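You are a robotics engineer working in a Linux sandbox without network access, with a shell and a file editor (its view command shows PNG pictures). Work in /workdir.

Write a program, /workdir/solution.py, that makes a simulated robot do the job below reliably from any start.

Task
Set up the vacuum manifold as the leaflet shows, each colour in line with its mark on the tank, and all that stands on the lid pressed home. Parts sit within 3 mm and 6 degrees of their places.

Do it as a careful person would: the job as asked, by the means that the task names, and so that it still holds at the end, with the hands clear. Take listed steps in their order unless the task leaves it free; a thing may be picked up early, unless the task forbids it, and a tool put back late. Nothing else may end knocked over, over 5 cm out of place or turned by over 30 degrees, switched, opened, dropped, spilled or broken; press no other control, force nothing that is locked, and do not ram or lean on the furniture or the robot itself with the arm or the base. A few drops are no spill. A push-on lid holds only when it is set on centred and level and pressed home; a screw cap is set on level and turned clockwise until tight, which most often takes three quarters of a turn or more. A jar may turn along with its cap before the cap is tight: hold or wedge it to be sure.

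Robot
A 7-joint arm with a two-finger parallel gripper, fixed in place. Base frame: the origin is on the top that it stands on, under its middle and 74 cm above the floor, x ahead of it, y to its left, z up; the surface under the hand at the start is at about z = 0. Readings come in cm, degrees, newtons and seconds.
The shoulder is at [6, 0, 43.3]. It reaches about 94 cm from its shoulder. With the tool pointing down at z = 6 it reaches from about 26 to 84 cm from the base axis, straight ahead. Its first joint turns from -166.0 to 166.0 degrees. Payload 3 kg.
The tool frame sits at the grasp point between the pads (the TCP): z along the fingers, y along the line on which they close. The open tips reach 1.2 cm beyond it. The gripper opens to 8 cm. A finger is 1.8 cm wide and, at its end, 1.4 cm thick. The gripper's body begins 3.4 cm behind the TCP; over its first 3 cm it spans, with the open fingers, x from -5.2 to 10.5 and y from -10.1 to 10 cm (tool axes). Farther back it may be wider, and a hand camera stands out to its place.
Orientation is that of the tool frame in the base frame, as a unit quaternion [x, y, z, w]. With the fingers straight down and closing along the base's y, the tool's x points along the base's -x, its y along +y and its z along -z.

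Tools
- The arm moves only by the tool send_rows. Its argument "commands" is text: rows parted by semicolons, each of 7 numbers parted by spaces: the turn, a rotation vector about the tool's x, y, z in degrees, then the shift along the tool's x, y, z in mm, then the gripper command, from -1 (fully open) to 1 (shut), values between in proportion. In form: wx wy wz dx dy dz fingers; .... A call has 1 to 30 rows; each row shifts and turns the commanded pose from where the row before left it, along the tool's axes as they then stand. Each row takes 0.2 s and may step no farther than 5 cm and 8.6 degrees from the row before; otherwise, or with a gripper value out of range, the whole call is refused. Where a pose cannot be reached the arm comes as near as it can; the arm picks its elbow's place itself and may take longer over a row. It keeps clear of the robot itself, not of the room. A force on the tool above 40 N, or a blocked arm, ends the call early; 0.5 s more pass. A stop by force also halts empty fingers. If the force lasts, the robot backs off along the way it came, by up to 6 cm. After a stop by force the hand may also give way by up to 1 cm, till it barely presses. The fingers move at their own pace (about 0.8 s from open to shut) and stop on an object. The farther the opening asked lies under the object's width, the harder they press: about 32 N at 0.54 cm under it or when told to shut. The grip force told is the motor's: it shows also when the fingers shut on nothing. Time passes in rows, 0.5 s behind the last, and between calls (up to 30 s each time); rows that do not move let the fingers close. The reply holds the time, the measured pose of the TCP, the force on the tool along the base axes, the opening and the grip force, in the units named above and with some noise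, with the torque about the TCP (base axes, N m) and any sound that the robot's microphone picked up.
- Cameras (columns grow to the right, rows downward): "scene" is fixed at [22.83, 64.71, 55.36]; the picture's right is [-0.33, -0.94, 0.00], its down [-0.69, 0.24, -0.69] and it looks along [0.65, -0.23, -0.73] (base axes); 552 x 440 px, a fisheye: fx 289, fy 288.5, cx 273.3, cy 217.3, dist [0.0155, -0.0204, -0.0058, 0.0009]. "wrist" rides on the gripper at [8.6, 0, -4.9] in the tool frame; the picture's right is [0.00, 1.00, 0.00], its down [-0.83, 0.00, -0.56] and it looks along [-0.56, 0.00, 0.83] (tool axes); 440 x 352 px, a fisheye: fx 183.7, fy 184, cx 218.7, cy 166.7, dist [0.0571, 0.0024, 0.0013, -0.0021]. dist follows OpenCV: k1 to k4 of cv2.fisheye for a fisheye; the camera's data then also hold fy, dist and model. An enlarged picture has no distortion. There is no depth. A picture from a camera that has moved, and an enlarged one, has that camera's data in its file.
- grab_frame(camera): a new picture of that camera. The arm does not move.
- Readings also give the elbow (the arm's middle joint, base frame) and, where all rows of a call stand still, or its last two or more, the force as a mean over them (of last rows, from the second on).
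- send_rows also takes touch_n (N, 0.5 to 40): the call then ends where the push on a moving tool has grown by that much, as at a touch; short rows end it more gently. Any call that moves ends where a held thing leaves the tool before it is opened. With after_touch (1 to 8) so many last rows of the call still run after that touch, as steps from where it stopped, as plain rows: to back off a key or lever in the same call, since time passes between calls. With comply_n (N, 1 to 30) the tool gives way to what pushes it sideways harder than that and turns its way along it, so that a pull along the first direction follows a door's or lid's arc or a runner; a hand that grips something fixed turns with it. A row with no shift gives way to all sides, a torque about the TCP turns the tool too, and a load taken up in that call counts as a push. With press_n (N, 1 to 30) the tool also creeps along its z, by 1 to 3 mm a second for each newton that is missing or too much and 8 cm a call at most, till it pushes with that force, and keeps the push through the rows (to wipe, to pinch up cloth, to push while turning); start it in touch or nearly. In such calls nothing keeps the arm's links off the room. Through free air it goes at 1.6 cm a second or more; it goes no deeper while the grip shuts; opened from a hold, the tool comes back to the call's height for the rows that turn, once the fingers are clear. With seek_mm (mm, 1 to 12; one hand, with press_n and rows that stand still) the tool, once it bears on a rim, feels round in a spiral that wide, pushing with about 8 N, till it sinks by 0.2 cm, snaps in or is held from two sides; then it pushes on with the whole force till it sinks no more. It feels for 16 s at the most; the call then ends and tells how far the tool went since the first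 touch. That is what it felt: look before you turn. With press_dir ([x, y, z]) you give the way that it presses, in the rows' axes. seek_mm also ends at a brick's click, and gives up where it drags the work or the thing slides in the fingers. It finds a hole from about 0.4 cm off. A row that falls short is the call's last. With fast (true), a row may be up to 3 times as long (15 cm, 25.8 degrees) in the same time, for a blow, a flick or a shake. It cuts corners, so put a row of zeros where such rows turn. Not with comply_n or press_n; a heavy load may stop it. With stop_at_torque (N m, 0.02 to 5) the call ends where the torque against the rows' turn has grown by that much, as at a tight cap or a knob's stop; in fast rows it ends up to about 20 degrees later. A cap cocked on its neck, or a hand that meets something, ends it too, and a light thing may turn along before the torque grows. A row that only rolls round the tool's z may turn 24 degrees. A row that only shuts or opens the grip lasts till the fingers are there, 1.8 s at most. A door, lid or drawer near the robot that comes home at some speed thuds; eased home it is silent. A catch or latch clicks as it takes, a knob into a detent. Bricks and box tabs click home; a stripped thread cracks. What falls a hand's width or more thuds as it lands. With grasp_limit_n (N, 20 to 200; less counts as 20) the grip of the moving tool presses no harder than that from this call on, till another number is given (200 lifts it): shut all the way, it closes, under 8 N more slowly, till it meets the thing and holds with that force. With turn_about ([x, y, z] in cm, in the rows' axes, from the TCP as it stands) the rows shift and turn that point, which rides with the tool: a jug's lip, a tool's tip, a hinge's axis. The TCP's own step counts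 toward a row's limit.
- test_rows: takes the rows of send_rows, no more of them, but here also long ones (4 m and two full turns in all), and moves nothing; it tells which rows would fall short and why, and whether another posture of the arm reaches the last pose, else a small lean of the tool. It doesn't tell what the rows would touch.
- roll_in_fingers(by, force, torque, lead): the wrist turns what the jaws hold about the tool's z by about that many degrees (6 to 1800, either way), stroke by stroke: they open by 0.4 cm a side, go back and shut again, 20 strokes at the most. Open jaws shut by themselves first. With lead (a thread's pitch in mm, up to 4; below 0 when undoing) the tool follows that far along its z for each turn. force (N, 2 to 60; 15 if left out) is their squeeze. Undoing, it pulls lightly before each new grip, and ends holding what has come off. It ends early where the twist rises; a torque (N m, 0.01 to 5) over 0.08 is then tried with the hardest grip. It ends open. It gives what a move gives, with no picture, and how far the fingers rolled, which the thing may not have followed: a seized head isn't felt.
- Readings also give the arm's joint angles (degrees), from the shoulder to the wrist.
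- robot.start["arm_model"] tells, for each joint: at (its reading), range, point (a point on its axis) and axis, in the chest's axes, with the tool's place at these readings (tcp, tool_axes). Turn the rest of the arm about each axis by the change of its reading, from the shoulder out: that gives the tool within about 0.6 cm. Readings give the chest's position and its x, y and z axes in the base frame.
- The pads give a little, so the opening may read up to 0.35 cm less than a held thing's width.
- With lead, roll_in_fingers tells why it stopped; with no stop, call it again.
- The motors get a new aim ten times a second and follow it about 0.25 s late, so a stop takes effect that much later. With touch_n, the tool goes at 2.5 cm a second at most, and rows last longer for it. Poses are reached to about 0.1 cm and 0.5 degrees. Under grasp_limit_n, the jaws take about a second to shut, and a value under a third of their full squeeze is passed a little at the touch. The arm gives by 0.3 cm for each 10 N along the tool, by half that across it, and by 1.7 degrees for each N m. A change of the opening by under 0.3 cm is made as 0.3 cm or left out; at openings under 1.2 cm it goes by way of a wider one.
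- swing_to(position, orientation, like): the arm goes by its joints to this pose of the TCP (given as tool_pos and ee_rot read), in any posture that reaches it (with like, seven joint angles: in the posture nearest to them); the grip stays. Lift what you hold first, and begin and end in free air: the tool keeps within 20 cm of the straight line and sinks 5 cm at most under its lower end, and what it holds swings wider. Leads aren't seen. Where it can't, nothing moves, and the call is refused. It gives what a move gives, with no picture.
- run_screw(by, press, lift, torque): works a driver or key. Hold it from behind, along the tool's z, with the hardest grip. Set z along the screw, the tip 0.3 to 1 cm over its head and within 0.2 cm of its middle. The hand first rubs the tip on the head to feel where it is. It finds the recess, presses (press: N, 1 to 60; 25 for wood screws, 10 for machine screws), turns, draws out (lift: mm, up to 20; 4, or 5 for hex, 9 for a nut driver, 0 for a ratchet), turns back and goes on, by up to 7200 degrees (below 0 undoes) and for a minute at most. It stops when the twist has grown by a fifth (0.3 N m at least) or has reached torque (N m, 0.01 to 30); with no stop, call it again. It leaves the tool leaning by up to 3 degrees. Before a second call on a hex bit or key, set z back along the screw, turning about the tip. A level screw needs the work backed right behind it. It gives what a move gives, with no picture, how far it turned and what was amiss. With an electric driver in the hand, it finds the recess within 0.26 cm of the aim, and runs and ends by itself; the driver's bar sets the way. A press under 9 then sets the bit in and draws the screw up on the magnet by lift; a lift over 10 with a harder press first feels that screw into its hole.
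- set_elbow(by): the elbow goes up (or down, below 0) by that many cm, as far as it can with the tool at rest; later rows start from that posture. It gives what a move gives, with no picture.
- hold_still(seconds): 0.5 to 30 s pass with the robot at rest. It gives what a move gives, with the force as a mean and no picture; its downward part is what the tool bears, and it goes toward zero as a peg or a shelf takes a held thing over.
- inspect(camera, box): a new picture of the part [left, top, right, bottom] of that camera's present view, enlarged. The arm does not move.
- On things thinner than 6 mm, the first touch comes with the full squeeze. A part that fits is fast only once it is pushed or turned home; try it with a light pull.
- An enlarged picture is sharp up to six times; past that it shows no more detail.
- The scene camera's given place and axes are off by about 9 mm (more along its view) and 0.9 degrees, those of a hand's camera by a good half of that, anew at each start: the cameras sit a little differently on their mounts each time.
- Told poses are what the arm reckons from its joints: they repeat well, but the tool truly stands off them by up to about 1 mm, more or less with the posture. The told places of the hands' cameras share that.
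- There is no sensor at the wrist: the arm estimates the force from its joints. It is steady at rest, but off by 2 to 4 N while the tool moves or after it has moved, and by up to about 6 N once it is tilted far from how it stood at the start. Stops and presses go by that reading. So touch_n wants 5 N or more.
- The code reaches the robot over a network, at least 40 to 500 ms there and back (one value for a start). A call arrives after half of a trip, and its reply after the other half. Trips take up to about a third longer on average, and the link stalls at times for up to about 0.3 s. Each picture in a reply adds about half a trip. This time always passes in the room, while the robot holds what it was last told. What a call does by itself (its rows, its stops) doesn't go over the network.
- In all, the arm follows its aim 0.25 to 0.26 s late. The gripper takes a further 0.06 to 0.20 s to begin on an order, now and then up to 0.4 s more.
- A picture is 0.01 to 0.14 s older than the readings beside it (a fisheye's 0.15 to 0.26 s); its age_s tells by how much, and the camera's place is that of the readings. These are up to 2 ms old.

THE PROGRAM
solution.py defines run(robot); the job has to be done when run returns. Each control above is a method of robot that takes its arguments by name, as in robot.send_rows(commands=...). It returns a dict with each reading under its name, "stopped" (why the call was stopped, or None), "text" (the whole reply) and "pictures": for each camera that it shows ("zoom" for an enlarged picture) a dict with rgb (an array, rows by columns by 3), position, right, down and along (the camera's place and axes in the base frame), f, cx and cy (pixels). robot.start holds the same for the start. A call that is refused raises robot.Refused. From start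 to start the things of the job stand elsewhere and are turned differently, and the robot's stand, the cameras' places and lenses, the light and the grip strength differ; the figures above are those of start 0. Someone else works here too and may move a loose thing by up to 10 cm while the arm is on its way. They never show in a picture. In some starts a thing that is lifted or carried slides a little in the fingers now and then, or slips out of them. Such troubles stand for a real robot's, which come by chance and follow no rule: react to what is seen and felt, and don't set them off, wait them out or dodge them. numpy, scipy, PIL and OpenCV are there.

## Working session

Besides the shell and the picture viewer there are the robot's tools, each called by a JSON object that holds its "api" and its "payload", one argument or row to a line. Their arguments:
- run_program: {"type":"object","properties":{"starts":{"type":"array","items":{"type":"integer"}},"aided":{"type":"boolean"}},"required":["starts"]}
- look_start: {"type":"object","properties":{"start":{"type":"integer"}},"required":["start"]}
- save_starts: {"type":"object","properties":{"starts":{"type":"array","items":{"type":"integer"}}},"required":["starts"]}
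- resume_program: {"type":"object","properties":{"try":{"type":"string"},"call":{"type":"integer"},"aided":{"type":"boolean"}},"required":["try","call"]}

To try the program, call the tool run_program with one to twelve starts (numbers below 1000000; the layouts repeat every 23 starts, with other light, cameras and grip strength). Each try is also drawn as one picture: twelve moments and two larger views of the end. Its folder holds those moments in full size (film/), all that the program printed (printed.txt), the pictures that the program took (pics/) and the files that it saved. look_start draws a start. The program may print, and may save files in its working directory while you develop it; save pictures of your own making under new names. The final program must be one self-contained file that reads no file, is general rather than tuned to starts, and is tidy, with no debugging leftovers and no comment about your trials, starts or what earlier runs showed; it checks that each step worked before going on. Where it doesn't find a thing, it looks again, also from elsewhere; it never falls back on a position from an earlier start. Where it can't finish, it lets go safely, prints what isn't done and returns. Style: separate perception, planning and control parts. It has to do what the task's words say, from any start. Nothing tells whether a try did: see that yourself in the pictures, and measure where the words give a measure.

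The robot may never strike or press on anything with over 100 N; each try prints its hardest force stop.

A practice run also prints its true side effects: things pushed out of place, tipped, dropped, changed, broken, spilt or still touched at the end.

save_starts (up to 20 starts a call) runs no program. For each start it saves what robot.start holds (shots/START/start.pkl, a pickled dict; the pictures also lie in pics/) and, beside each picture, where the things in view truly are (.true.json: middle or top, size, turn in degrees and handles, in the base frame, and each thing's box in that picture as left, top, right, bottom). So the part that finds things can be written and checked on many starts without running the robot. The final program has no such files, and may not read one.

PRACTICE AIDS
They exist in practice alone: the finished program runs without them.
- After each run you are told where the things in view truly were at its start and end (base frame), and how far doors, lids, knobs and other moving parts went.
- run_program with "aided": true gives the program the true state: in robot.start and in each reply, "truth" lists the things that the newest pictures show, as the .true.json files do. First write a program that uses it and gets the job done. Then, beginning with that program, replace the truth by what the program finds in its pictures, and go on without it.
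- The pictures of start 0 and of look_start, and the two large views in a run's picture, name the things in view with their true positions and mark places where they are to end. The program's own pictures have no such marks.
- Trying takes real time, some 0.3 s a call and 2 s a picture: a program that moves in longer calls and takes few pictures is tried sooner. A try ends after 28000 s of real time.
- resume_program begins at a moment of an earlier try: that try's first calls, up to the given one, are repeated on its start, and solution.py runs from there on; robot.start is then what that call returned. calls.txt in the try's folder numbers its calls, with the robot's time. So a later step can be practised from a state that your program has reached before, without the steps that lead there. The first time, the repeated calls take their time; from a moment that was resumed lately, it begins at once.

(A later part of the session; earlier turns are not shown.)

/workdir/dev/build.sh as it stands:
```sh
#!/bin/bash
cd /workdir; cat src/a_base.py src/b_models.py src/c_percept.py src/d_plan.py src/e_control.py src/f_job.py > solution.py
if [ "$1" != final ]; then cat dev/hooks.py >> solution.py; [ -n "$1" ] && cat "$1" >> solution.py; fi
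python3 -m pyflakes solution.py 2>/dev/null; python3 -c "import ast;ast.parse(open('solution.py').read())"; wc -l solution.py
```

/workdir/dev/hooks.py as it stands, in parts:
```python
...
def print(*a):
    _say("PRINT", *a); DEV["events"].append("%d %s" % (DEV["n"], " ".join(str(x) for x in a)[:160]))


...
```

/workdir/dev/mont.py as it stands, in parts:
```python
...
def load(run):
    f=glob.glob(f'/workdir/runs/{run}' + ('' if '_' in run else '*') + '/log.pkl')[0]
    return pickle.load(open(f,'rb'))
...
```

View /workdir/v/a.png

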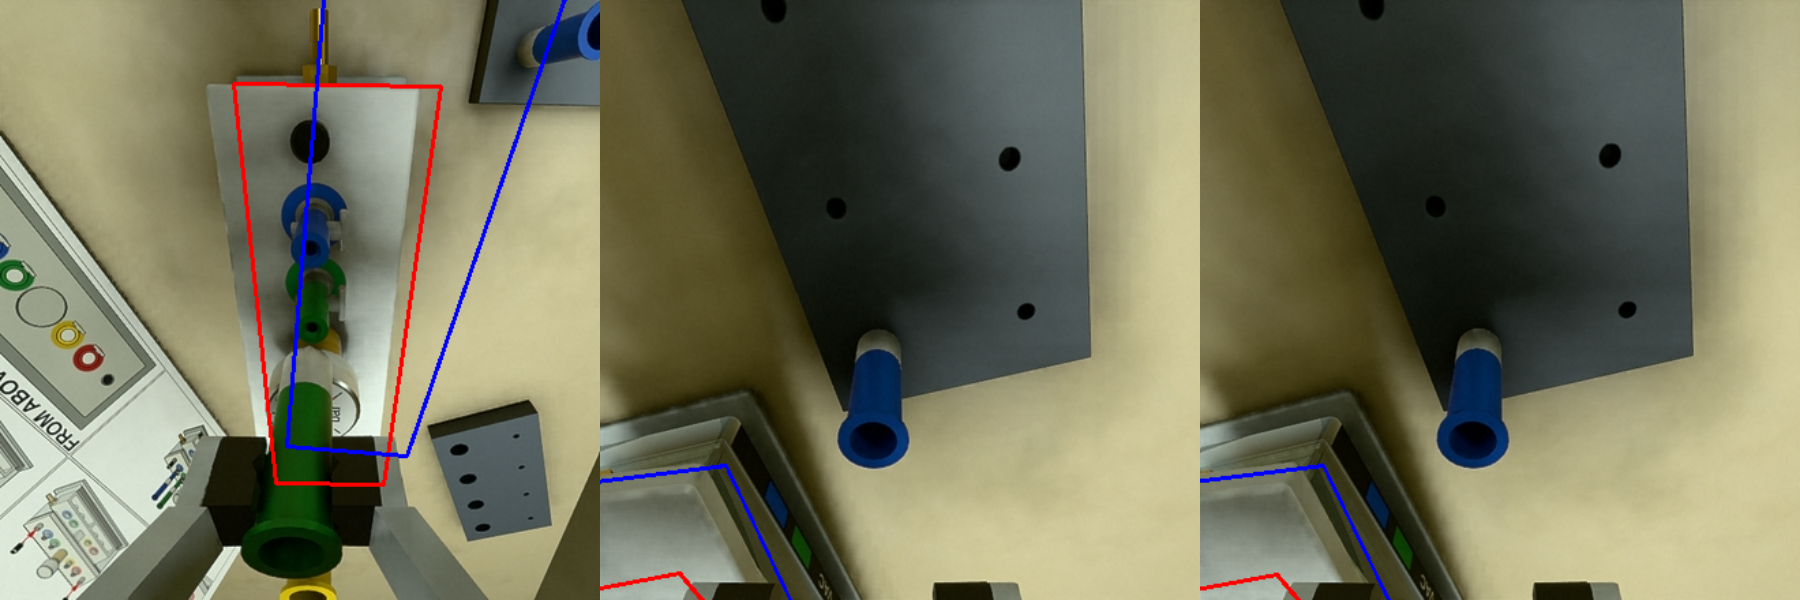

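```bash
cd /workdir; sed -n 14,38p src/b_models.py; cat > dev/probe.py <<'E'
def show(r):
    T = r["truth"]; T = T["things"] if isinstance(T, dict) else T
    print([(t["name"], t["centre"], t["tilt"], t["yaw"]) for t in T if "lid" in t["name"] or "green c" in t["name"]])
def run(robot):
    print(robot.start["text"][:900])
    show(robot.grab_frame(camera="scene")); show(robot.grab_frame(camera="wrist"))
E
cp dev/probe.py solution.py
```

```text
LID_SPIGOT, LID_TOP, PORT_TOP, SOCKET_TOP = 0.6, 1.8, 2.7, 3.8

# height: from foot to top; entry: how deep the foot goes into its seat; grip: the height
# of the TCP over the foot; lean_rise: what it grows by for each degree that the hand leans;
# width: between the pads; push: the force, in N, under which it slides in; slack: how far
# short of home it may then stand; snaps: it is a push fit; keyed: its turn matters.
Kind = namedtuple("Kind", "name height entry grip lean_rise width push slack snaps keyed")
CARRIER = Kind("carrier", 6.4, TANK_RIM - TANK_FLOOR, 6.2, 0.005, 1.3, 7, 0.45, False, True)
VIAL = Kind("vial", 5.8, CARRIER_TOP - CARRIER_FLOOR, 5.8, 0.02, 1.6, 7, 0.45, False, False)
LID = Kind("lid", SOCKET_TOP, LID_SPIGOT, 3.3, 0.01, 2.44, 7, 0.18, False, True)
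GAUGE = Kind("gauge", 3.7, 1.1, 3.2, 0.0, 3.95, 7, 0.4, True, True)
STOPPER = Kind("stopper", 2.5, 0.8, 2.5, 0.01, 1.26, 7, 0.3, True, False)
TAP = Kind("tap", 3.8, 0.8, 3.65, 0.01, 1.26, 7, 0.3, True, True)
CARTRIDGE = Kind("cartridge", 6.6, 0.8, 5.5, 0.0, 1.56, 14, 0.35, True, False)
COLOURED_BANDS = {VIAL: (4.0, 5.4), TAP: (2.4, 3.7), CARTRIDGE: (3.2, 6.2)}
# The sections of a part from its foot up: top, radius and tone (None: the part's colour).
PROFILES = {VIAL: [(3.6, 0.8, "any"), (5.62, 0.81, None)],
            STOPPER: [(0.8, 0.2, "white"), (2.5, 0.63, "dark")],
            TAP: [(0.8, 0.2, "white"), (3.8, 0.63, None)],
            CARTRIDGE: [(0.8, 0.2, "white"), (2.62, 0.78, "white"), (6.65, 0.78, None)]}
RESTING_TILTS = (0, 45, 70, 90, 111, 180)  # on its foot, propped up, lying, on its lever or head

SHOULDER_HEIGHT, ARM_LENGTHS, ELBOW_OFFSET = 43.3, (31.6, 38.4), 8.25
WRIST_OFFSET, WRIST_RADIUS, HAND_LENGTH = 8.8, 6.8, 20.7
FINGER_TIP, CAMERA_OFFSET = 1.2, 8.6
```

{"api": "resume_program", "payload": {
  "try": "runs/044_start313",
  "call": 393,
  "aided": true
}}

```text
start 313: the program ran to its end; ended at 772 s after 2 calls; force stops 0; side effects: spe barrel green is still touched; picture: runs/045_start313/film.png
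truly, at the start (base frame, cm): manifold tank middle [33.1, -41.6, 4.3], turned 129.0 degrees; vial carrier middle [50.9, -62.4, 3.2], turned 132.0 degrees; manifold lid middle [6.2, -25.6, 1.9], turned 149.0 degrees; red vial middle [60.3, -50.6, 3.3], turned 151.0 degrees; yellow vial middle [69.0, -55.4, 3.3], turned 151.0 degrees; green vial middle [55.9, -48.1, 3.3], turned 151.0 degrees; blue vial middle [64.7, -53.0, 3.3], turned 151.0 degrees; red tap middle [67.5, -47.9, 2.9], turned 151.0 degrees; red cartridge middle [24.4, -13.1, 4.3], turned 129.0 degrees; yellow tap middle [58.7, -43.1, 2.9], turned 151.0 degrees; yellow cartridge middle [30.6, -20.9, 4.3], turned 129.0 degrees; green tap middle [71.9, -50.4, 2.9], turned 151.0 degrees; green cartridge middle [27.5, -17.0, 4.3], turned 129.0 degrees; blue tap middle [63.1, -45.5, 2.9], turned 151.0 degrees; blue cartridge middle [33.8, -24.8, 4.3], turned 129.0 degrees; vacuum gauge middle [29.6, -10.8, 2.6], turned 129.0 degrees
truly, at the end (base frame, cm): manifold tank middle [33.1, -41.6, 4.3], turned 129.0 degrees; vial carrier middle [33.8, -42.5, 4.4], turned 130.0 degrees; manifold lid middle [32.1, -39.7, 15.1], turned 128.0 degrees; red cartridge middle [37.4, -46.8, 17.6], turned -101.0 degrees; yellow cartridge middle [35.7, -44.6, 19.0], turned 126.0 degrees; green tap middle [30.8, -37.7, 18.3], turned 128.0 degrees; green cartridge middle [31.2, -39.0, 22.6], turned 131.0 degrees; blue tap middle [29.1, -35.4, 19.8], turned 130.0 degrees; blue cartridge middle [33.8, -24.8, 4.3], turned 129.0 degrees; black stopper middle [26.9, -33.1, 20.6], turned 50.0 degrees; vacuum gauge middle [32.8, -40.7, 17.5], turned 127.0 degrees; leaflet middle [24.3, -66.0, 13.3], turned 150.0 degrees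; cartridge holder middle [31.2, -17.2, 0.9], turned 129.0 degrees; vial holder middle [63.8, -49.4, 0.9], turned 151.0 degrees
time_s: 770.3
tool_pos: [31.36, -39.61, 25.25]
ee_rot: [0.429, 0.903, 0.014, -0.034]
wrist_force: [1.7, -1.5, -3.2]
mean force: [1.16, -0.87, -2.63]
torque: [0.27, 0.02, -0.11]
opening: 2.07
finger_force: 0.1
joint angles: [-57.3, 6.1, 0.1, 140.2, -1.1, 37.9, -5.6]
elbow: [12.19, -9.71, 73.91]
joints allow a turn about the tool's z of: [120.0, -200.0]
chest position: [0.01, 0.0, 43.29]
chest axes: [[1.0, 0.0, 0.0], [0.0, 1.0, 0.0], [0.0, 0.0, 1.0]]
[('manifold lid', [32.1, -39.7, 15.1], 27, 128.0), ('green cartridge', [31.2, -39.0, 22.6], 13, 131.0)]
[('manifold lid', [32.1, -39.7, 15.1], 27, 128.0), ('green cartridge', [31.2, -39.0, 22.6], 13, 131.0)]
```

```bash
cd /workdir; dev/build.sh final; sed -n 47,240p src/b_models.py
```

```text
2039 solution.py


def finger_blocks(opening):
    """The pads and the slanting shanks of the two fingers, in the tool frame."""
    blocks = []
    for side in (-1, 1):
        blocks.append(Block.box(0, side * (opening / 2 + 0.73), 0.9, 0.73, -0.7, 1.2))
        blocks.append(Block(nudge([0, side * (opening / 2 + 1.8), -1.7, side * 33, 0, 0]),
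                            [1.05, 0.35, 1.25]))
    return blocks


Samples = namedtuple("Samples", "points tangents outward tones")


class Outline:
    """Points on a thing's edges. Each has a tone that is stronger inside than outside."""

    def __init__(self):
        self.rows = np.zeros((0, 5, 3))
        self.tubes = []

    def _add(self, points, tangents, outward, tone, facing):
        columns = np.broadcast_arrays(points, tangents, outward, tone, facing)
        self.rows = np.concatenate([self.rows, np.stack(columns, 1)])
        return self

    @staticmethod
    def _circle(x, y, z, radius, count):
        angles = np.arange(count) * 2 * np.pi / count
        radial = np.c_[np.cos(angles), np.sin(angles), np.zeros(count)]
        return [x, y, z] + radius * radial, np.cross([0, 0, 1], radial), radial

    def disc(self, x, y, z, radius, tone, count=24, far_only=False):
        """The border of a level disc."""
        points, tangents, radial = self._circle(x, y, z, radius, count)
        return self._add(points, tangents, radial, tone, [0, 0, 0.2] - radial * far_only)

    def hem(self, z, radius, tone, way, count=40, far=False):
        """The near or far half of the lower (way -1) or upper (way 1) border of a band."""
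        points, tangents, radial = self._circle(0, 0, z, radius, count)
        return self._add(points, tangents, [0, 0, way], tone, -radial if far else radial)

    def line(self, start, end, outward, tone, count, facing=(0, 0, 0)):
        start, end = np.array(start, float), np.array(end, float)
        points = np.linspace(start, end, count + 2)[1:-1]
        return self._add(points, (end - start) / np.linalg.norm(end - start), outward, tone, facing)

    def rectangle(self, half_x, half_y, z, tone, facing=0, counts=(22, 12)):
        """The border of a level plate; facing 1 keeps its near sides, -1 its far sides."""
        for side in (-1, 1):
            across, along = np.array([0, side, 0]), np.array([side, 0, 0])
            self.line([-half_x, side * half_y, z], [half_x, side * half_y, z], across, tone,
                      counts[0], facing * across)
            self.line([side * half_x, -half_y, z], [side * half_x, half_y, z], along, tone,
                      counts[1], facing * along)
        return self

    def tube(self, bottom, top, radius, tone, count=8):
        """The two flanks of a cylinder round the z axis."""
        self.tubes.append((np.eye(4), np.linspace(bottom, top, count + 2)[1:-1], radius, tone))
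        return self

    def join(self, other, pose):
        rows = other.rows.copy()
        rows[:, 0] = apply(pose, rows[:, 0])
        rows[:, [1, 2, 4]] = rows[:, [1, 2, 4]] @ pose[:3, :3].T
        self.rows = np.concatenate([self.rows, rows])
        self.tubes += [(pose @ tube[0],) + tube[1:] for tube in other.tubes]
        return self

    def rims(self):
        """The outline without the flanks of its cylinders."""
        outline = Outline()
        outline.rows = self.rows
        return outline

    def seen_from(self, eye):
        """The samples that face an eye, given in the thing's frame."""
        sight = eye - self.rows[:, 0]
        sight /= np.linalg.norm(sight, axis=1, keepdims=True)
        grazing = np.where(np.abs(self.rows[:, 2, 2]) > 0.5, 0.2, 0.0)
        rows = [self.rows[(self.rows[:, 4] * sight).sum(1) >= grazing, :4]]
        for pose, heights, radius, tone in self.tubes:
            x, y, _ = apply(invert(pose), eye)
            if np.hypot(x, y) < 3 * radius:
                continue
            for side in (-1, 1):
                angle = np.arctan2(y, x) + side * np.arccos(radius / np.hypot(x, y))
                outward = pose[:3, :3] @ [np.cos(angle), np.sin(angle), 0]
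                points = pose[:3, 3] + radius * outward + np.outer(heights, pose[:3, 2])
                rows.append(np.stack(np.broadcast_arrays(points, pose[:3, 2], outward, tone), 1))
        return Samples(*np.concatenate(rows).transpose(1, 0, 2))


class Thing:
    """Something on the bench. It stands by itself, or at a seat on its holder."""

    def __init__(self, name, outline, blocks, level, kind=None, colour=None):
        self.name, self.outline, self.own_blocks, self.level = name, outline, blocks, level
        self.kind, self.colour = kind, colour
        self.holder, self.seat, self.toppled = None, None, False
        self.small = kind not in (None, CARRIER, LID)

    @property
    def pose(self):
        if self.holder is None or self.seat is None:
            return self.seat
        return self.holder.pose @ self.seat

    def put(self, pose, holder=None):
        self.holder = holder
        self.seat = pose if holder is None or pose is None else invert(holder.pose) @ pose

    def seen_at(self, pose):
        """Notes a new place; whatever bears the thing has moved along with it."""
        if self.holder is None:
            self.seat = pose
        else:
            self.holder.seen_at(pose @ invert(self.seat))

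    def root(self):
        """What stands on the bench and bears the thing."""
        return self if self.holder is None else self.holder.root()

    def landmark(self):
        """The large thing that shows best where this one stands: itself or what bears it."""
        return self.holder and self.holder.landmark() if self.small else self

    def depth(self):
        """How far the thing has to rise to come free of what holds it."""
        return 0.0 if self.holder is None else self.holder.level - self.seat[2, 3]

    def resting_frame(self):
        """The upright frame under the middle of a fallen part, its x towards the part's top."""
        ends = apply(self.pose, [[0, 0, 0], [0, 0, self.kind.height]])
        x, y, _ = ends[1] - ends[0]
        lowest = np.r_[ends, self.blocks()[0].corners()][:, 2].min()
        return shift(*ends.mean(0)[:2], lowest, np.degrees(np.arctan2(y, x)))

    def blocks(self, pose=None):
        pose = self.pose if pose is None else pose
        return [] if pose is None else [block.placed(pose) for block in self.own_blocks]

    def corners(self, pose=None):
        return np.concatenate([block.corners() for block in self.blocks(pose)])


def make_tank():
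    outline = Outline().rectangle(11.7, 4.0, TANK_RIM, TONES["dark"])
    outline.rectangle(11.0, 3.3, TANK_RIM, TONES["light"])
    blocks = [Block.box(0, 0, 12.5, 5.0, 0, 0.8), Block.box(13.1, 0, 1.5, 0.8, 5.0, 7.0)]
    for side in (-1, 1):
        blocks.append(Block.box(0, side * 3.65, 11.7, 0.35, TANK_RIM - 0.6, TANK_RIM))
        blocks.append(Block.box(side * 11.35, 0, 0.35, 4.0, TANK_RIM - 0.6, TANK_RIM))
        for wall in (Block.box(0, side * 3.65, 11.7, 0.35, 0.8, TANK_RIM - 0.6),
                     Block.box(side * 11.35, 0, 0.35, 4.0, 0.8, TANK_RIM - 0.6)):
            blocks.append(Block(wall.pose, wall.half, clear=True))
    return Thing("tank", outline, blocks, TANK_RIM)


def colour_rings(z, outer, inner):
    outline = Outline()
    for colour, x in STATIONS.items():
        outline.disc(x, 0, z, outer, TONES[colour]).disc(x, 0, z, inner, -TONES[colour], 18)
    return outline


def make_carrier():
    outline = colour_rings(CARRIER_TOP, 1.5, 0.95)
    outline.rectangle(10.8, 2.9, CARRIER_TOP, TONES["white"], -1, (14, 6))
    blocks = [Block.box(0, 0, 10.8, 3.1, 0, CARRIER_TOP),
              Block.box(0, 0, 1.1, 0.65, CARRIER_TOP, CARRIER.height)]
    return Thing("carrier", outline, blocks, CARRIER_TOP, CARRIER)


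def make_lid():
    outline = colour_rings(LID_TOP, 1.42, 0.87)
    outline.rectangle(11.7, 3.98, LID_TOP, TONES["white"], -1, (14, 6))
    blocks = [Block.box(0, 0, 11.7, 4.0, 0, LID_TOP), Block.post(0, 0, 1.22, LID_TOP, SOCKET_TOP)]
    for x in (*STATIONS.values(), *END_PORTS):
        outline.disc(x, 0, PORT_TOP - 0.08, 0.21, TONES["dark"], 8)
        blocks.append(Block.post(x, 0, 0.55, LID_TOP, PORT_TOP - 0.03))
    return Thing("lid", outline, blocks, LID_TOP, LID)


def make_part(kind, colour=None):
    """A small part, in a frame at its foot."""
    outline, tone = Outline(), TONES.get(colour)
    if kind is VIAL:
        outline.tube(3.6, 5.6, 0.81, tone).hem(3.6, 0.81, tone, -1).hem(5.62, 0.81, tone, 1)
        outline.disc(0, 0, 5.8, 0.8, TONES["any"], 24, True)
        blocks = [Block.post(0, 0, 0.8, 0, 5.8)]
    elif kind is TAP:
```

View /workdir/runs/044_start316/film.png

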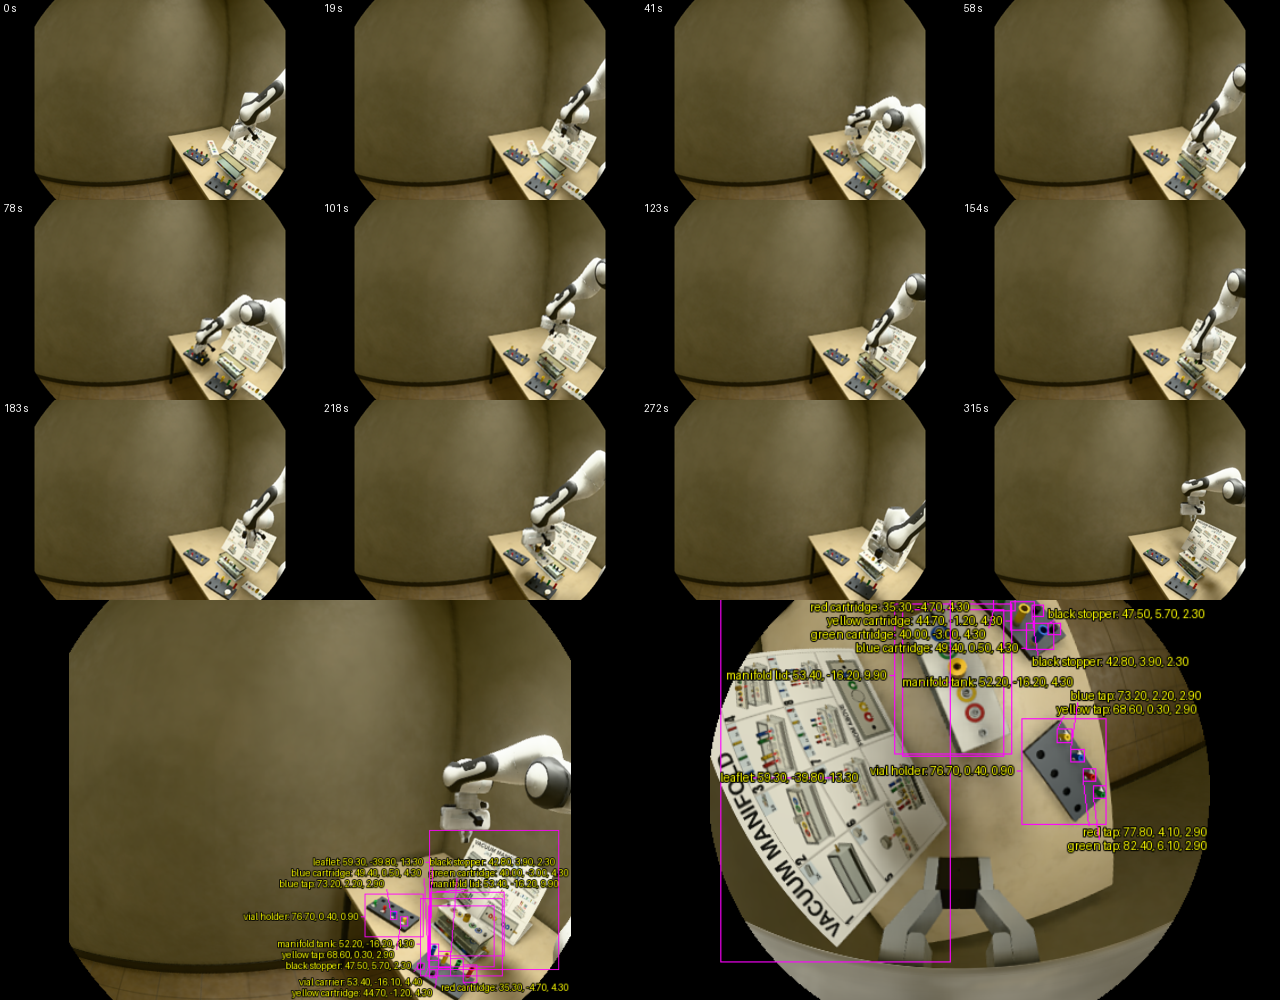

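View /workdir/runs/044_start314/film.png

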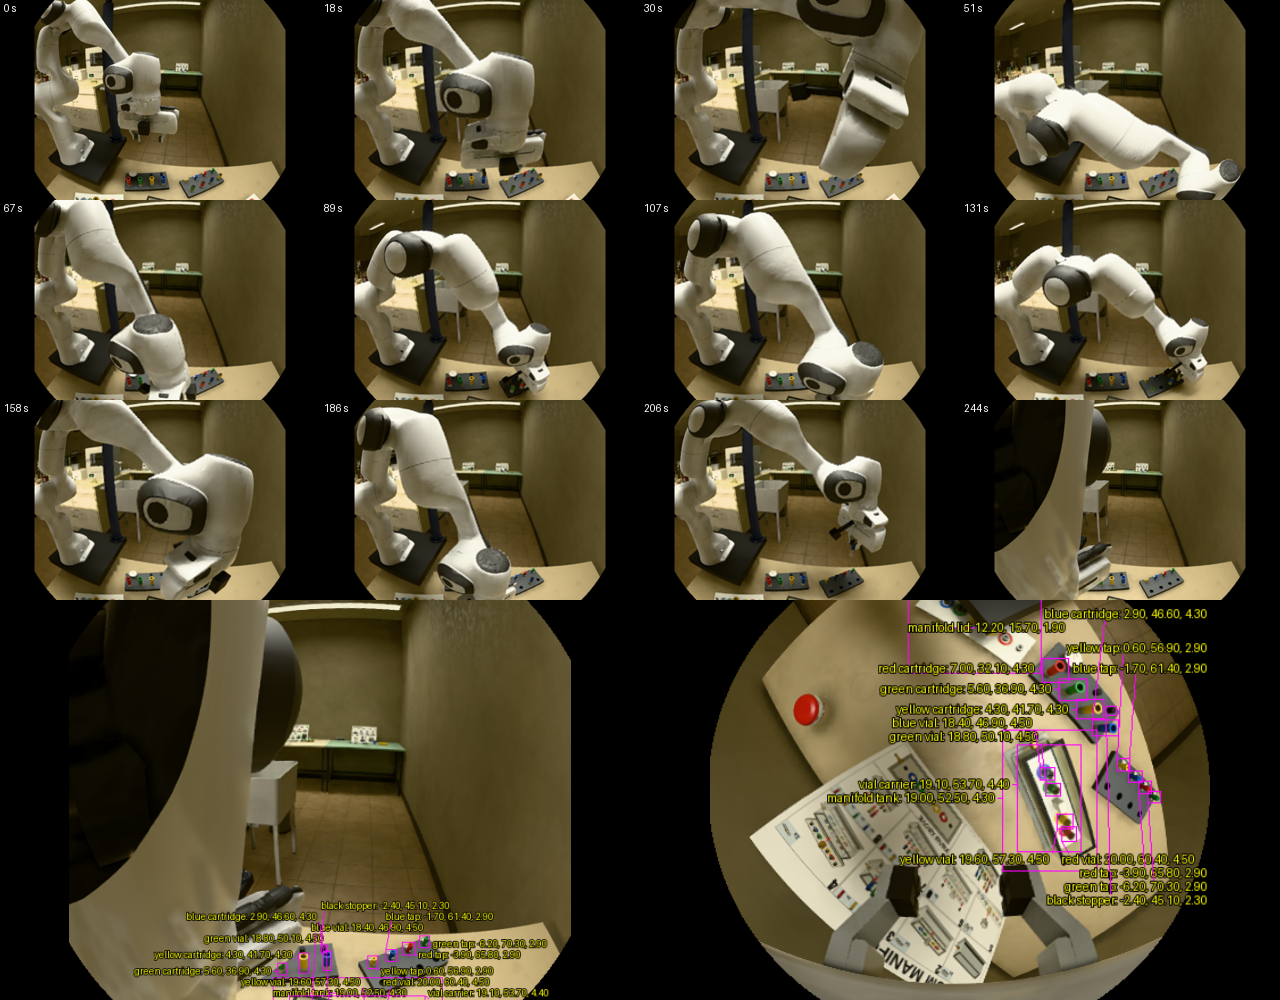

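```bash
cd /workdir; sed -n 240,275p src/b_models.py; sed -n 112,150p runs/044_start316/calls.txt | tr '\n' ';'; ls runs/044_start316/pics | grep png | sed -n 60,90p | tr '\n' ' '; grep -l "slipped" runs/0[0-3]*/events.txt 2>/dev/null | tr '\n' ' '
```

```text
    elif kind is TAP:
        outline.tube(0.8, 1.5, 0.63, tone, 4).tube(2.4, 3.8, 0.63, tone, 6)
        outline.hem(0.8, 0.63, tone, -1).disc(0, 0, 3.8, 0.63, tone, 24, True)
        outline.disc(0, 0, 3.72, 0.21, -tone, 10)
        blocks = [Block.post(0, 0, 0.63, 0.8, 3.8), Block.box(0, -0.35, 0.35, 1.2, 1.5, 2.2),
                  Block.box(0, -1.35, 0.8, 0.15, 1.55, 2.15)]
    elif kind is CARTRIDGE:
        outline.tube(2.8, 6.0, 0.78, tone, 12).hem(2.65, 0.78, tone, -1)
        outline.disc(0, 0, 6.65, 0.635, -tone).disc(0, 0, 6.65, 1.0, tone, 24, True)
        blocks = [Block.post(0, 0, 0.78, 0.8, 6.4), Block.post(0, 0, 1.0, 6.4, 6.65)]
    elif kind is STOPPER:
        outline.tube(1.0, 2.4, 0.63, TONES["dark"]).hem(0.95, 0.63, TONES["dark"], -1)
        outline.disc(0, 0, 2.55, 0.63, TONES["dark"], 24, True)
        blocks = [Block.post(0, 0, 0.63, 0.8, 2.5)]
    else:
        outline.disc(0, 0, 3.8, 1.84, TONES["white"], 32).hem(2.05, 1.97, TONES["any"], -1)
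        outline.disc(0, 0, 3.8, 1.9, TONES["any"], 32, True)
        blocks = [Block.post(0, 0, 2.0, 2.0, 3.75), Block.post(0, 0, 0.6, 1.1, 2.0)]
    name = kind.name if colour is None else f"{colour} {kind.name}"
    return Thing(name, outline, blocks, kind.height, kind, colour)


def fallen_outline(part, tilt):
    """The contour, seen from above, of a part that rests at such a tilt, however it is turned."""
    outline, bottom, solid = Outline(), 0.0, part.kind is not VIAL
    for top, radius, tone in PROFILES.get(part.kind, []):
        tone, count = TONES[tone or part.colour], int(30 * radius)
        outline.tube(bottom, top, radius, tone, int(4 * (top - bottom)))
        outline.hem(bottom, radius, tone, -1, count, solid and tilt > 140)
        outline.hem(top, radius, tone, 1, count, solid and tilt < 40)
        bottom = top
    return outline if bottom else part.outline


def at_rest(kind, tilt):
    """The pose of a part that rests over the origin, its top tilted towards x."""
112 186.9 s inspect;113 187.3 s inspect;114 188.7 s send_rows;115 191.2 s send_rows;116 192.8 s send_rows;117 194.7 s send_rows;118 195.0 s inspect;119 197.3 s send_rows;120 202.4 s send_rows;121 202.6 s inspect;122 206.5 s send_rows;123 207.7 s send_rows;124 211.2 s send_rows;125 213.0 s send_rows;126 218.0 s send_rows;127 218.2 s inspect;128 218.6 s inspect;129 227.5 s send_rows;130 227.8 s inspect;131 230.6 s send_rows;132 230.9 s inspect;133 239.1 s send_rows;134 241.8 s send_rows;135 242.9 s send_rows;136 244.8 s send_rows;137 245.0 s inspect;138 247.0 s send_rows;139 252.5 s send_rows;140 252.7 s inspect;141 256.4 s send_rows;142 258.1 s send_rows;143 258.4 s inspect;144 260.5 s send_rows;145 263.8 s send_rows;146 266.2 s swing_to;147 271.5 s send_rows;148 271.7 s inspect;149 273.0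 s send_rows;150 279.7 s send_rows;182_zoom.png 185_zoom.png 188_zoom.png 190_zoom.png 191_zoom.png 192_zoom.png 193_zoom.png 195_zoom.png 196_zoom.png 197_zoom.png 198_zoom.png 199_zoom.png 201_zoom.png 202_zoom.png 203_zoom.png 204_zoom.png 205_zoom.png 209_zoom.png 210_zoom.png 211_zoom.png 212_zoom.png 213_zoom.png 215_zoom.png 216_zoom.png 217_zoom.png 218_zoom.png 219_zoom.png runs/014_start13/events.txt runs/015_start13/events.txt runs/016_start4/events.txt runs/016_start9/events.txt runs/017_start23/events.txt runs/017_start24/events.txt runs/017_start25/events.txt runs/017_start26/events.txt runs/017_start27/events.txt runs/017_start28/events.txt runs/024_start30/events.txt runs/024_start47/events.txt runs/029_start34/events.txt runs/029_start51/events.txt runs/031_start57/events.txt runs/031_start59/events.txt runs/031_start64/events.txt runs/032_start1/events.txt runs/032_start13/events.txt runs/032_start18/events.txt runs/032_start21/events.txt runs/032_start4/events.txt runs/032_start9/events.txt runs/034_start13/events.txt runs/034_start18/events.txt runs/034_start2/events.txt runs/034_start21/events.txt runs/034_start4/events.txt runs/034_start9/events.txt runs/035_start1/events.txt runs/035_start18/events.txt runs/035_start2/events.txt runs/035_start21/events.txt runs/035_start4/events.txt runs/035_start9/events.txt runs/036_start11/events.txt runs/036_start15/events.txt runs/036_start19/events.txt runs/036_start2/events.txt runs/036_start3/events.txt runs/036_start6/events.txt runs/037_start15/events.txt runs/037_start19/events.txt runs/037_start2/events.txt runs/037_start6/events.txt runs/039_start310/events.txt 
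```

```bash
cd /workdir; for r in 024_start30 024_start47 029_start34 029_start51 031_start57 031_start59 031_start64 039_start310; do echo "== $r"; grep -n -B4 "PRINT Trying again, because it slipped" runs/$r/log.txt | grep -E "~|GRASP|SEE" | cut -c1-230; done
```

```text
== 024_start30
116-[140 258]    SEE note_grip gauge step [ 0.07 -0.04 -0.02 -0.15 -0.43  0.49] foot [ 0.04 -0.02 -0.02]
117-[141 261]       ~  ['stopped in row 8: the held thing left the tool'] [31.45, 1.06, 13.8] F [1.0, -0.1, 0.6] op 0.0
== 024_start47
10-[21 29] GRASP carrier [ 81.36 -50.57   6.26  -2.36  12.  ] ways 12 11
12-[26 41]       ~  ['stopped in row 6: the held thing left the tool'] [57.86, -62.65, 14.52] F [1.6, -1.1, 0.5] op 0.0
== 029_start34
181-[213 366]    SEE note_grip red tap step [ 0.04 -0.03 -0.09  0.36  0.12  0.  ] foot [ 0.04 -0.05 -0.09]
182-[214 369]       ~  ['heard: thud', 'stopped in row 9: the held thing left the tool'] [72.03, 11.21, 22.91] F [1.0, 0.2, -0.6] op 0.0
== 029_start51
10-[23 29] GRASP carrier [ 78.71  35.49   6.22 -14.31   4.  ] ways 12 11
12-[28 41]       ~  ['stopped in row 7: the held thing left the tool'] [70.11, 45.67, 16.68] F [1.9, -0.9, 2.9] op 0.0
109-[131 206] GRASP lid [ 24.22   1.77   3.38 129.4    8.  ] ways 19 19
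111-[138 227]       ~  ['stopped in row 7: the held thing left the tool'] [30.92, 0.8, 12.17] F [1.9, -0.7, -0.5] op 0.0
== 031_start57
10-[21 40] GRASP carrier [76.01 -7.15  6.2   1.55 -0.  ] ways 12 11
12-[26 56]       ~  ['stopped in row 8: the held thing left the tool'] [81.32, -9.48, 20.97] F [0.5, 0.5, -0.2] op 0.0
127-[152 354]    SEE note_grip gauge step [ 0.02 -0.05 -0.03 -0.02 -0.59  0.01] foot [-0.01 -0.04 -0.03]
128-[153 357]       ~  ['stopped in row 7: the held thing left the tool'] [32.52, 12.91, 13.79] F [-0.7, 0.6, -1.5] op 0.16
== 031_start59
245-[295 491]    SEE note_grip green tap step [ 0.06  0.05 -0.11  0.18 -0.04 -0.02] foot [ 0.05  0.04 -0.11]
246-[298 496]       ~  ['heard: thud', 'stopped in row 4: the held thing left the tool'] [49.79, 37.87, 26.9] F [0.0, -0.4, 1.0] op 0.0
== 031_start64
222-[262 454]    SEE note_grip green tap step [ 0.06  0.02 -0.06 -0.08 -0.5   0.  ] foot [ 0.03  0.02 -0.06]
223-[265 459]       ~  ['heard: thud', 'stopped in row 4: the held thing left the tool'] [49.31, -34.7, 26.95] F [2.5, 0.3, -0.7] op 0.0
== 039_start310
116-[141 242]    SEE note_grip gauge step [-0.   -0.01  0.01 -0.07 -0.62 -0.  ] foot [-0.04 -0.01  0.01]
117-[142 244]       ~  ['stopped in row 7: the held thing left the tool'] [33.33, 13.34, 13.81] F [-0.4, 1.5, -1.2] op 1.19
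```

```bash
cd /workdir; for r in 024_start30 031_start57 039_start310; do echo "== $r"; cat runs/$r/events.txt | cut -c1-200 | tail -8; done; sed -n 275,300p src/b_models.py; sed -n 335,388p src/b_models.py; cat runs/044_start3{12,21,23}/printed.txt
```

```text
== 024_start30
240 Trying again, because the camera cannot be brought over the place.
245 not right gauge  0.89 n 345 [-0.   -0.    0.02 -0.   -0.    0.01]
271 Trying again, because the camera cannot be brought over the place.
276 not right gauge  0.88 n 338 [-0.02  0.01  0.02 -0.   -0.   -0.  ]
290 Trying again, because the camera cannot be brought over the place.
295 not right gauge  0.89 n 346 [ 0.02 -0.01  0.02 -0.   -0.   -0.03]
321 Trying again, because the camera cannot be brought over the place.
321 Stopped, because the gauge could not be put in its place. Not in place: gauge, stopper, stopper, red tap, yellow tap, green tap, blue tap, red cartridge, yellow
== 031_start57
78 slid yellow vial [-0.02 -0.   -0.17 -0.   -0.15  0.  ]
97 slid green vial [ 0.    0.   -0.14  0.   -0.11 -0.  ]
153 stopped in row 7: the held thing left the tool [24.4, 9.7, 5.0, 171.7, 13.1, -1.6, 94.0]
153 Trying again, because it slipped out of the fingers.
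185 twist gauge 5.3
271 stopped in row 4: the force on the tool passed its limit at 40 N (the  [-13.0, 29.3, 4.8, 125.8, -5.9, 25.0, -1.3]
410 slid green cartridge [-0.01 -0.   -0.23 -0.   -0.15  0.  ]
439 The manifold is set up.
== 039_start310
142 stopped in row 7: the held thing left the tool [28.7, 10.0, -0.5, 170.1, 7.4, 0.2, 98.0]
142 Trying again, because it slipped out of the fingers.
149 not right gauge  0.89 n 555 [-0.07 -0.04  0.06  0.   -0.   -0.26]
182 Stopped, because the gauge has fallen and is nowhere to be seen. Not in place: gauge, stopper, stopper, red tap, yellow tap, green tap, blue tap, red cartridge,
    """The pose of a part that rests over the origin, its top tilted towards x."""
    middle = np.abs(shift(yaw=tilt)[0, :2]) @ [kind.height / 2, kind.width / 2]
    return nudge([0, 0, middle, 0, tilt, 0]) @ shift(z=-kind.height / 2)


def postures(part):
    """The outlines of a part on its foot and on its side, each with the level of most edges."""
    options = [(part.outline, part.outline.rows[:, 0, 2].mean())]
    if part.kind in PROFILES:
        lying = Outline().join(fallen_outline(part, 90), at_rest(part.kind, 90))
        options.append((lying, part.kind.width / 2))
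    return options


def lever_outline():
    """A tap's lever from above: the handle and the barrel that bears it."""
    tone, z = TONES["any"], 1.95
    outline = Outline().line([-0.8, -1.37, z], [0.8, -1.37, z], [0, -1, 0], tone, 12)
    for side in (-1, 1):
        outline.line([side * 0.4, -1.1, z], [side * 0.8, -1.1, z], [0, 1, 0], tone, 4)
        outline.line([side * 0.8, -1.37, z], [side * 0.8, -1.1, z], [side, 0, 0], tone, 2)
        outline.line([side * 0.36, -1.1, 1.85], [side * 0.36, -0.7, 1.85], [side, 0, 0], tone, 3)
    return outline


def needle_outline():
                       STOPPER: tray_row(-1, STOPPER.entry, TRAY_COLUMNS[:2]),
                       GAUGE: tray_row(-1, GAUGE.entry, [6.0])},
}


class Bench:
    """All that is known of the things and of their places."""

    def __init__(self):
        self.forget()

    def forget(self):
        self.tank, self.carrier, self.lid = make_tank(), make_carrier(), make_lid()
        self.things = [self.tank, self.carrier, self.lid]
        self.border = None  # round the part of the table on which the things stood at first

    def note_border(self):
        corners = np.concatenate([thing.corners() for thing in self.things])
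        self.border = cv2.convexHull(np.float32(corners[:, :2]))

    def open_places(self, without):
        """Points on the table that lie far from its edges and from all things, the best first."""
        points = np.array([(x, y, 0.5) for x in range(15, 85, 4) for y in range(-72, 73, 4)])
        room = np.min([[cv2.pointPolygonTest(self.border, point[:2], True) for point in points],
                       *(block.distance(points) for block in self.blocks(without))], 0)
        return [points[index, :2] for index in np.argsort(-room) if room[index] > 3]

    def parts(self, kind, colour=None):
        return [thing for thing in self.things if thing.kind is kind and thing.colour == colour]

    def family(self, thing):
        """The thing and all that it bears."""
        borne = [self.family(other) for other in self.things if other.holder is thing]
        return sum(borne, [thing])

    def held(self):
        return [thing for thing in self.things
                if thing.holder is not None and not isinstance(thing.holder, Thing)]

    def blocks(self, without=()):
        """The blocks of all that stands, the robot's own stand among it."""
        without = [*without, *self.held()]
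        return STAND + [block for thing in self.things if thing not in without
                        for block in thing.blocks()]

    def outline(self, thing):
        """The edges of the thing and of all that sits on it without play, in its frame."""
        outline = Outline().join(thing.outline, np.eye(4))
        for other in self.things:
            if other.holder is thing and thing not in (self.tank, self.carrier):
                outline.join(self.outline(other), other.seat)
        return outline


Trying again, because it slipped out of the fingers.
Trying again, because it slipped out of the fingers.
The manifold is set up.
Trying again, because the carrier is not where it was.
Trying again, because the arm was stopped in row 2: the force on the tool passed its limit at 40 N (the readings are from after the stop).
Trying again, because it slipped out of the fingers.
The manifold is set up.
Trying again, because it slipped out of the fingers.
Trying again, because the lid is not where it was.
Trying again, because it slipped out of the fingers.
The manifold is set up.
```

```bash
cd /workdir; cat src/c_percept.py | sed -n 100,316p
```

```text
def fit_edges(sights, spread, reaches):
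    """Finds the values for which the outlines lie on the pictures' edges.

    Each sight's in_camera(values) is its thing's pose in the camera's frame; spread says
    how far from zero each value may be. The support is the share of the visible edges that
    agree, counted apart for the thing's x and y, whichever is the less.
    """
    spread = np.r_[spread, 0.5]
    values = np.zeros(len(spread))

    def misses(values, edges):
        return np.concatenate([
            ((sight.picture.project(apply(sight.in_camera(values), seen.points)) - seen.pixels)
             * seen.normals).sum(1) for sight, seen in zip(sights, edges)]) + values[-1]

    for reach in reaches:
        edges = [find_edges(*sight[:3], sight.in_camera(values), reach) for sight in sights]
        found = np.concatenate([seen.strength > 1 for seen in edges])
        if found.sum() < 8:
            return Fit(values[:-1], 0.0, 0)
        miss = misses(values, edges)
        slopes = np.array([misses(values + 1e-3 * unit, edges) - miss
                           for unit in np.eye(len(values))]).T / 1e-3
        step = np.zeros(len(values))
        for scale in np.geomspace(reach, max(0.5, reach / 6), 10):
            weights = found / (1 + ((miss + slopes @ step) / scale) ** 2) / (2 * scale) ** 2
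            normal = slopes.T @ (weights[:, None] * slopes) + np.diag(spread ** -2.0)
            step = -np.linalg.solve(normal, slopes.T @ (weights * miss) + values / spread ** 2)
        values = values + step
    tolerance = np.concatenate([np.full(len(seen.points), 0.9 + sight.picture.data["f"] / 700)
                                for sight, seen in zip(sights, edges)])
    agree = found & (np.abs(miss + slopes @ step) < tolerance)
    pull = slopes[:, :2] ** 2 * np.concatenate([
        (apply(sight.in_camera(values), seen.points) ** 2).sum(1, keepdims=True)
        / sight.picture.data["f"] ** 2 for sight, seen in zip(sights, edges)])
    support = (pull[agree].sum(0) / (pull.sum(0) + 0.04 * pull.sum() + 1e-9)).min()
    return Fit(values[:-1], support, int(agree.sum()))


def edge_maps(picture, camera, grid, tones):
    """For each tone and each of 16 directions, how plainly it falls off on a level grid."""
    in_camera = apply(invert(camera), grid.reshape(-1, 3))
    pixels = picture.project(in_camera)
    shown = (picture.shows(pixels) & (in_camera[:, 2] > 0)).reshape(grid.shape[:2])
    plane = picture.sample(pixels.reshape(*grid.shape[:2], 2))
    floor = 0.2 * cv2.blur(plane.mean(2), (3, 3)) + 6
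    cross, maps = cv2.getStructuringElement(cv2.MORPH_CROSS, (3, 3)), {}
    for tone in tones:
        channel = plane @ np.float32(tone if any(tone) else TONES["light"])
        dx, dy = (cv2.Sobel(channel, -1, *order, scale=-0.25) for order in ((1, 0), (0, 1)))
        gain = shown / (np.hypot(dx, dy) + floor)
        falls = [(dx * np.cos(way) + dy * np.sin(way)) * gain for way in np.arange(16) * np.pi / 8]
        maps[tone] = [cv2.dilate(np.float32(fall if any(tone) else abs(fall)), cross)
                      for fall in falls]
    return maps


def search_plane(picture, camera, outline, centre, level, radius, count):
    """The likeliest upright poses of an outline round a centre, best first.

    The picture is laid flat at the level over the centre at which most of the edges lie.
    """
    def flat(points):
        rays = apply(shift(yaw=yaw), points) - eye
        return eye[:2] + rays[:, :2] * (level - eye[2]) / rays[:, 2:]

    eye, large = camera[:3, 3] - centre, np.abs(outline.rows[:, 0]).max() > 8
    cell, margin, turn = (0.4, 33, 3) if large else (0.16, 40, 8)
    size = 2 * int(radius / cell) + 1
    line = (np.arange(size + 2 * margin) - size // 2 - margin) * cell
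    grid = np.stack(np.meshgrid(line, line, [level]), -1)[:, :, 0] + centre
    maps = edge_maps(picture, camera, grid, set(map(tuple, outline.rows[:, 3])))
    best, best_yaw = np.full((size, size), -1, "f"), np.zeros((size, size))
    for yaw in range(0, 360, turn):
        samples = outline.seen_from(apply(shift(yaw=-yaw), eye))
        cells = np.rint(flat(samples.points) / cell).astype(int) + margin
        x, y = edge_directions(flat, *samples[:3])[1].T
        score = np.zeros((size, size), "f")
        for (x, y), way, tone in zip(cells, np.rint(np.arctan2(y, x) * 8 / np.pi), samples.tones):
            score += maps[tuple(tone)][int(way)][y:y + size, x:x + size]
        best_yaw[score > best] = yaw
        np.maximum(best, score, out=best)
    poses = []
    for _ in range(count):
        row, column = np.unravel_index(best.argmax(), best.shape)
        poses.append(shift(*grid[row + margin, column + margin, :2], centre[2],
                           best_yaw[row, column]))
        cv2.circle(best, (int(column), int(row)), 6, -1, -1)
    return poses


def colour_shares(picture, camera, points):
    """For each of the kit's colours, the share of the points that show it."""
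    pixels = picture.project(apply(invert(camera), points))
    hue, saturation, value = cv2.cvtColor(picture.sample(pixels[None]), cv2.COLOR_RGB2HSV)[0].T
    vivid = picture.shows(pixels) & (saturation > 0.5) & (value > 20)
    return {colour: np.mean(vivid & (np.abs(wrapped(hue - middle)) < width))
            for (colour, middle), width in zip(HUES.items(), (20, 16, 45, 35))}


class Eye:
    """The hand camera: takes pictures and fits the models to them."""

    def __init__(self, robot, arm, bench):
        self.robot, self.arm, self.bench = robot, arm, bench
        self.lens = Picture(robot.start["pictures"]["wrist"])
        self.in_hand = invert(arm.pose) @ self.lens.told
        self.mount = np.eye(4)

    def camera(self, picture):
        return picture.told @ self.mount

    def hand_blocks(self):
        return [block.placed(self.arm.pose)
                for block in HAND_BODY[:1] + finger_blocks(self.arm.opening)]

    def _riders(self):
        return self.hand_blocks() + [block for held in self.bench.held() for block in held.blocks()]

    def _picture(self, reply, name):
        self.arm.listen(reply)
        return Picture(reply["pictures"][name], self._riders())

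    def _aim_at(self, hand, points):
        """The pixels of points with the hand at a pose, and the nearest that can be enlarged."""
        pixels = self.lens.project(apply(invert(hand @ self.in_hand @ self.mount), points))
        centre = np.array([self.lens.data["cx"], self.lens.data["cy"]])
        return pixels, np.clip(pixels, centre - [180, 152], centre + [180, 125])

    def would_show(self, hand, points):
        """The share of the points that a picture would show past the hand and its load."""
        pixels, inside = self._aim_at(hand, points)
        blocks = [block.placed(hand @ invert(self.arm.pose)) for block in self._riders()]
        return np.mean((pixels == inside).all(1)
                       & unhidden(points, (hand @ self.in_hand)[:3, 3], blocks))

    def wide(self):
        return self._picture(self.robot.grab_frame(camera="wrist"), "wrist")

    def zoom(self, points):
        """An enlarged picture that takes in the points, as far as the lens allows."""
        pixels = self._aim_at(self.arm.pose, points)[1]
        box = [int(side) for side in (*(pixels.min(0) - 8), *(pixels.max(0) + 9))]
        return self._picture(self.robot.inspect(camera="wrist", box=box), "zoom")

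    def zoom_at(self, point, radius):
        return self.zoom(Block(shift(*point), [radius, radius, 1.0]).corners())

    def fit(self, pictures, outline, pose, blocks, spread, reach, pivot=None):
        """The pose near the given one that suits the pictures, and how well it does.

        The spread is given along and about the axes of the pivot, the reach in cm.
        """
        def sight(picture):
            to_camera = invert(self.camera(picture)) @ pivot
            hiding = [block.placed(invert(pose)) for block in blocks + picture.riders]
            return Sight(picture, outline, hiding, lambda values: to_camera @ nudge(values) @ rest)

        pivot = pose if pivot is None else pivot
        rest = invert(pivot) @ pose
        distance = np.linalg.norm((self.camera(pictures[-1]) - pivot)[:3, 3])
        first = max(3.0, reach * pictures[-1].data["f"] / distance)
        reaches = [first, *np.geomspace(first, 2.5, 2 + int(np.log2(first / 2.5) * 1.5)), 2.5]
        fit = fit_edges([sight(picture) for picture in pictures], spread, reaches)
        return pivot @ nudge(fit.values) @ rest, fit

    def sweep(self, picture, outline, poses, blocks, reach):
        """Of many poses, the one at which the most edges show within a reach, given in cm."""
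        def score(pose):
            hiding = [block.placed(invert(pose)) for block in blocks]
            edges = find_edges(picture, outline, hiding, invert(camera) @ pose, pixels)
            return (edges.strength / (edges.strength + 10)).sum() / (len(edges.points) + 8)

        camera = self.camera(picture)
        distance = np.linalg.norm(camera[:3, 3] - apply(poses[0], outline.rows[:, 0].mean(0)))
        pixels = max(1.5, round(reach * picture.data["f"] / distance))
        return max(poses, key=score)

    def search(self, picture, outline, level, blocks, centre, radius, count):
        """Poses of a thing that stands anywhere round a centre, at its height, best first."""
        poses = search_plane(picture, self.camera(picture), outline, centre, level, radius, count)
        return sorted((self.fit([picture], outline, pose, blocks, [2, 2, 0.3, 0.02, 0.02, 5], 0.6)
                       for pose in poses), key=lambda result: -result[1].support)

    def fit_fallen(self, pictures, part, frame):
        """The pose of a part that stands, leans or lies about an upright frame, or None."""
        others, results = self.bench.blocks([part]), []
        axis = [[0, 0, z] for z in np.linspace(0.8, part.kind.height - 0.3, 4)]
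        for top, turn, tilt in itertools.product((0, TRAY_TOP), (0, 180), RESTING_TILTS):
            pose = at_height(frame, top) @ shift(yaw=turn) @ at_rest(part.kind, tilt)
            for _ in range(2):
                pose, fit = self.fit(pictures, fallen_outline(part, tilt_of(pose)), pose,
                                     others + part.blocks(pose)[:1], [1, 1, 1, 10, 10, 0.01], 0.7,
                                     pose @ shift(z=part.kind.height / 2))
            if fit.support > 0.43 and fit.count > 40 and clearance(apply(pose, axis), others) > 0:
                results.append((fit.score, pose))
        return max(results, key=lambda result: result[0], default=(0, None))[1]

    def calibrate(self, pictures, tank):
        """Works out how the camera sits on its mount from pictures of the tank's rim."""
        def sight(picture):
            blocks = self.bench.blocks([tank]) + picture.riders
            return Sight(picture, tank.outline, [block.placed(invert(pose)) for block in blocks],
                         lambda values: invert(picture.told @ mount @ nudge(values[3:9]))
                         @ pose @ shift(values[0], values[1], 0, values[2]))

        pose, mount = at_height(tank.pose, 0), self.mount
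        fit = fit_edges([sight(picture) for picture in pictures],
                        [1, 1, 2, .6, .6, .6, .8, .8, .8], [16, 16, 12, 8, 6, 4, 3, 2.5, 2.5])
        if fit.support < 0.7:
            return False
        self.mount = mount @ nudge(fit.values[3:9])
        tank.put(pose @ shift(fit.values[0], fit.values[1], 0, fit.values[2]))
        return True
```

```bash
cd /workdir; ls runs/039_start310; sed -n 117,175p runs/039_start310/log.txt | cut -c1-160 | grep -v "fit find_f" | head -50; python3 - <<'E'
import pickle
L=pickle.load(open('/workdir/runs/039_start310/log.pkl','rb'))
last=None
for e in L:
    T=e['truth']; T=T['things'] if isinstance(T,dict) else T
    g=[(t['centre'],t['tilt']) for t in T if 'gauge' in t['name']]
    if g!=last: print(e['tag'],g); last=g
E
```

```text
calls.txt
events.txt
film
film.png
log.pkl
log.txt
pics
printed.txt
solution.py
[142 244]       ~  ['stopped in row 7: the held thing left the tool'] [33.33, 13.34, 13.81] F [-0.4, 1.5, -1.2] op 1.19
[142 244] EVENT stopped in row 7: the held thing left the tool [28.7, 10.0, -0.5, 170.1, 7.4, 0.2, 98.0]
[142 244] PRINT Trying again, because it slipped out of the fingers.
[147 255] SWING [50.4, -9.1, -27.8, 155.6, -8.1, 33.1, -58.6] [23.5, -8.0, 0.3, 155.8, -0.2, 32.3, -64.2] [ 0.03 -0.01  0.  ] None
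[149 260]    fit locate cartridge tray sup 0.89 n 555 [-0.07 -0.04  0.06  0.   -0.   -0.26]
[149 260]    fit stands_right gauge sup 0.06 n 15 [-0.22 -0.07 -0.04  0.22 -0.54 -0.  ]
[149 260] EVENT not right gauge  0.89 n 555 [-0.07 -0.04  0.06  0.   -0.   -0.26]
[151 263] SWING [9.7, -8.5, 19.7, 155.7, 5.3, 32.5, 96.4] [23.3, -8.1, 5.5, 155.8, 1.4, 32.3, 99.3] [-0.01 -0.    0.05] None
[170 281] SWING [3.6, 10.5, -36.4, 109.6, 5.4, 81.9, -4.3] [-28.9, 8.7, -1.9, 109.6, 0.1, 81.8, -0.1] [0.03 0.   0.  ] None
[182 288] PRINT Stopped, because the gauge has fallen and is nowhere to be seen. Not in place: gauge, stopper, stopper, red tap, yellow tap, green tap, blue tap
[183 292] END tank [54.12 -7.37  0.  ] 178.2
[183 292] END cartridge tray [37.08  8.34  0.06] 162.4
[183 292] END gauge [33.32 13.31 10.65] 162.7
[183 292] END vial tray [69.09  9.19  0.06] 164.5
[183 292] cpu 46 wall 770 snaps 0
4 candidates tank [([32.1, 12.8, 2.6], 0)]
13 candidates lid []
```

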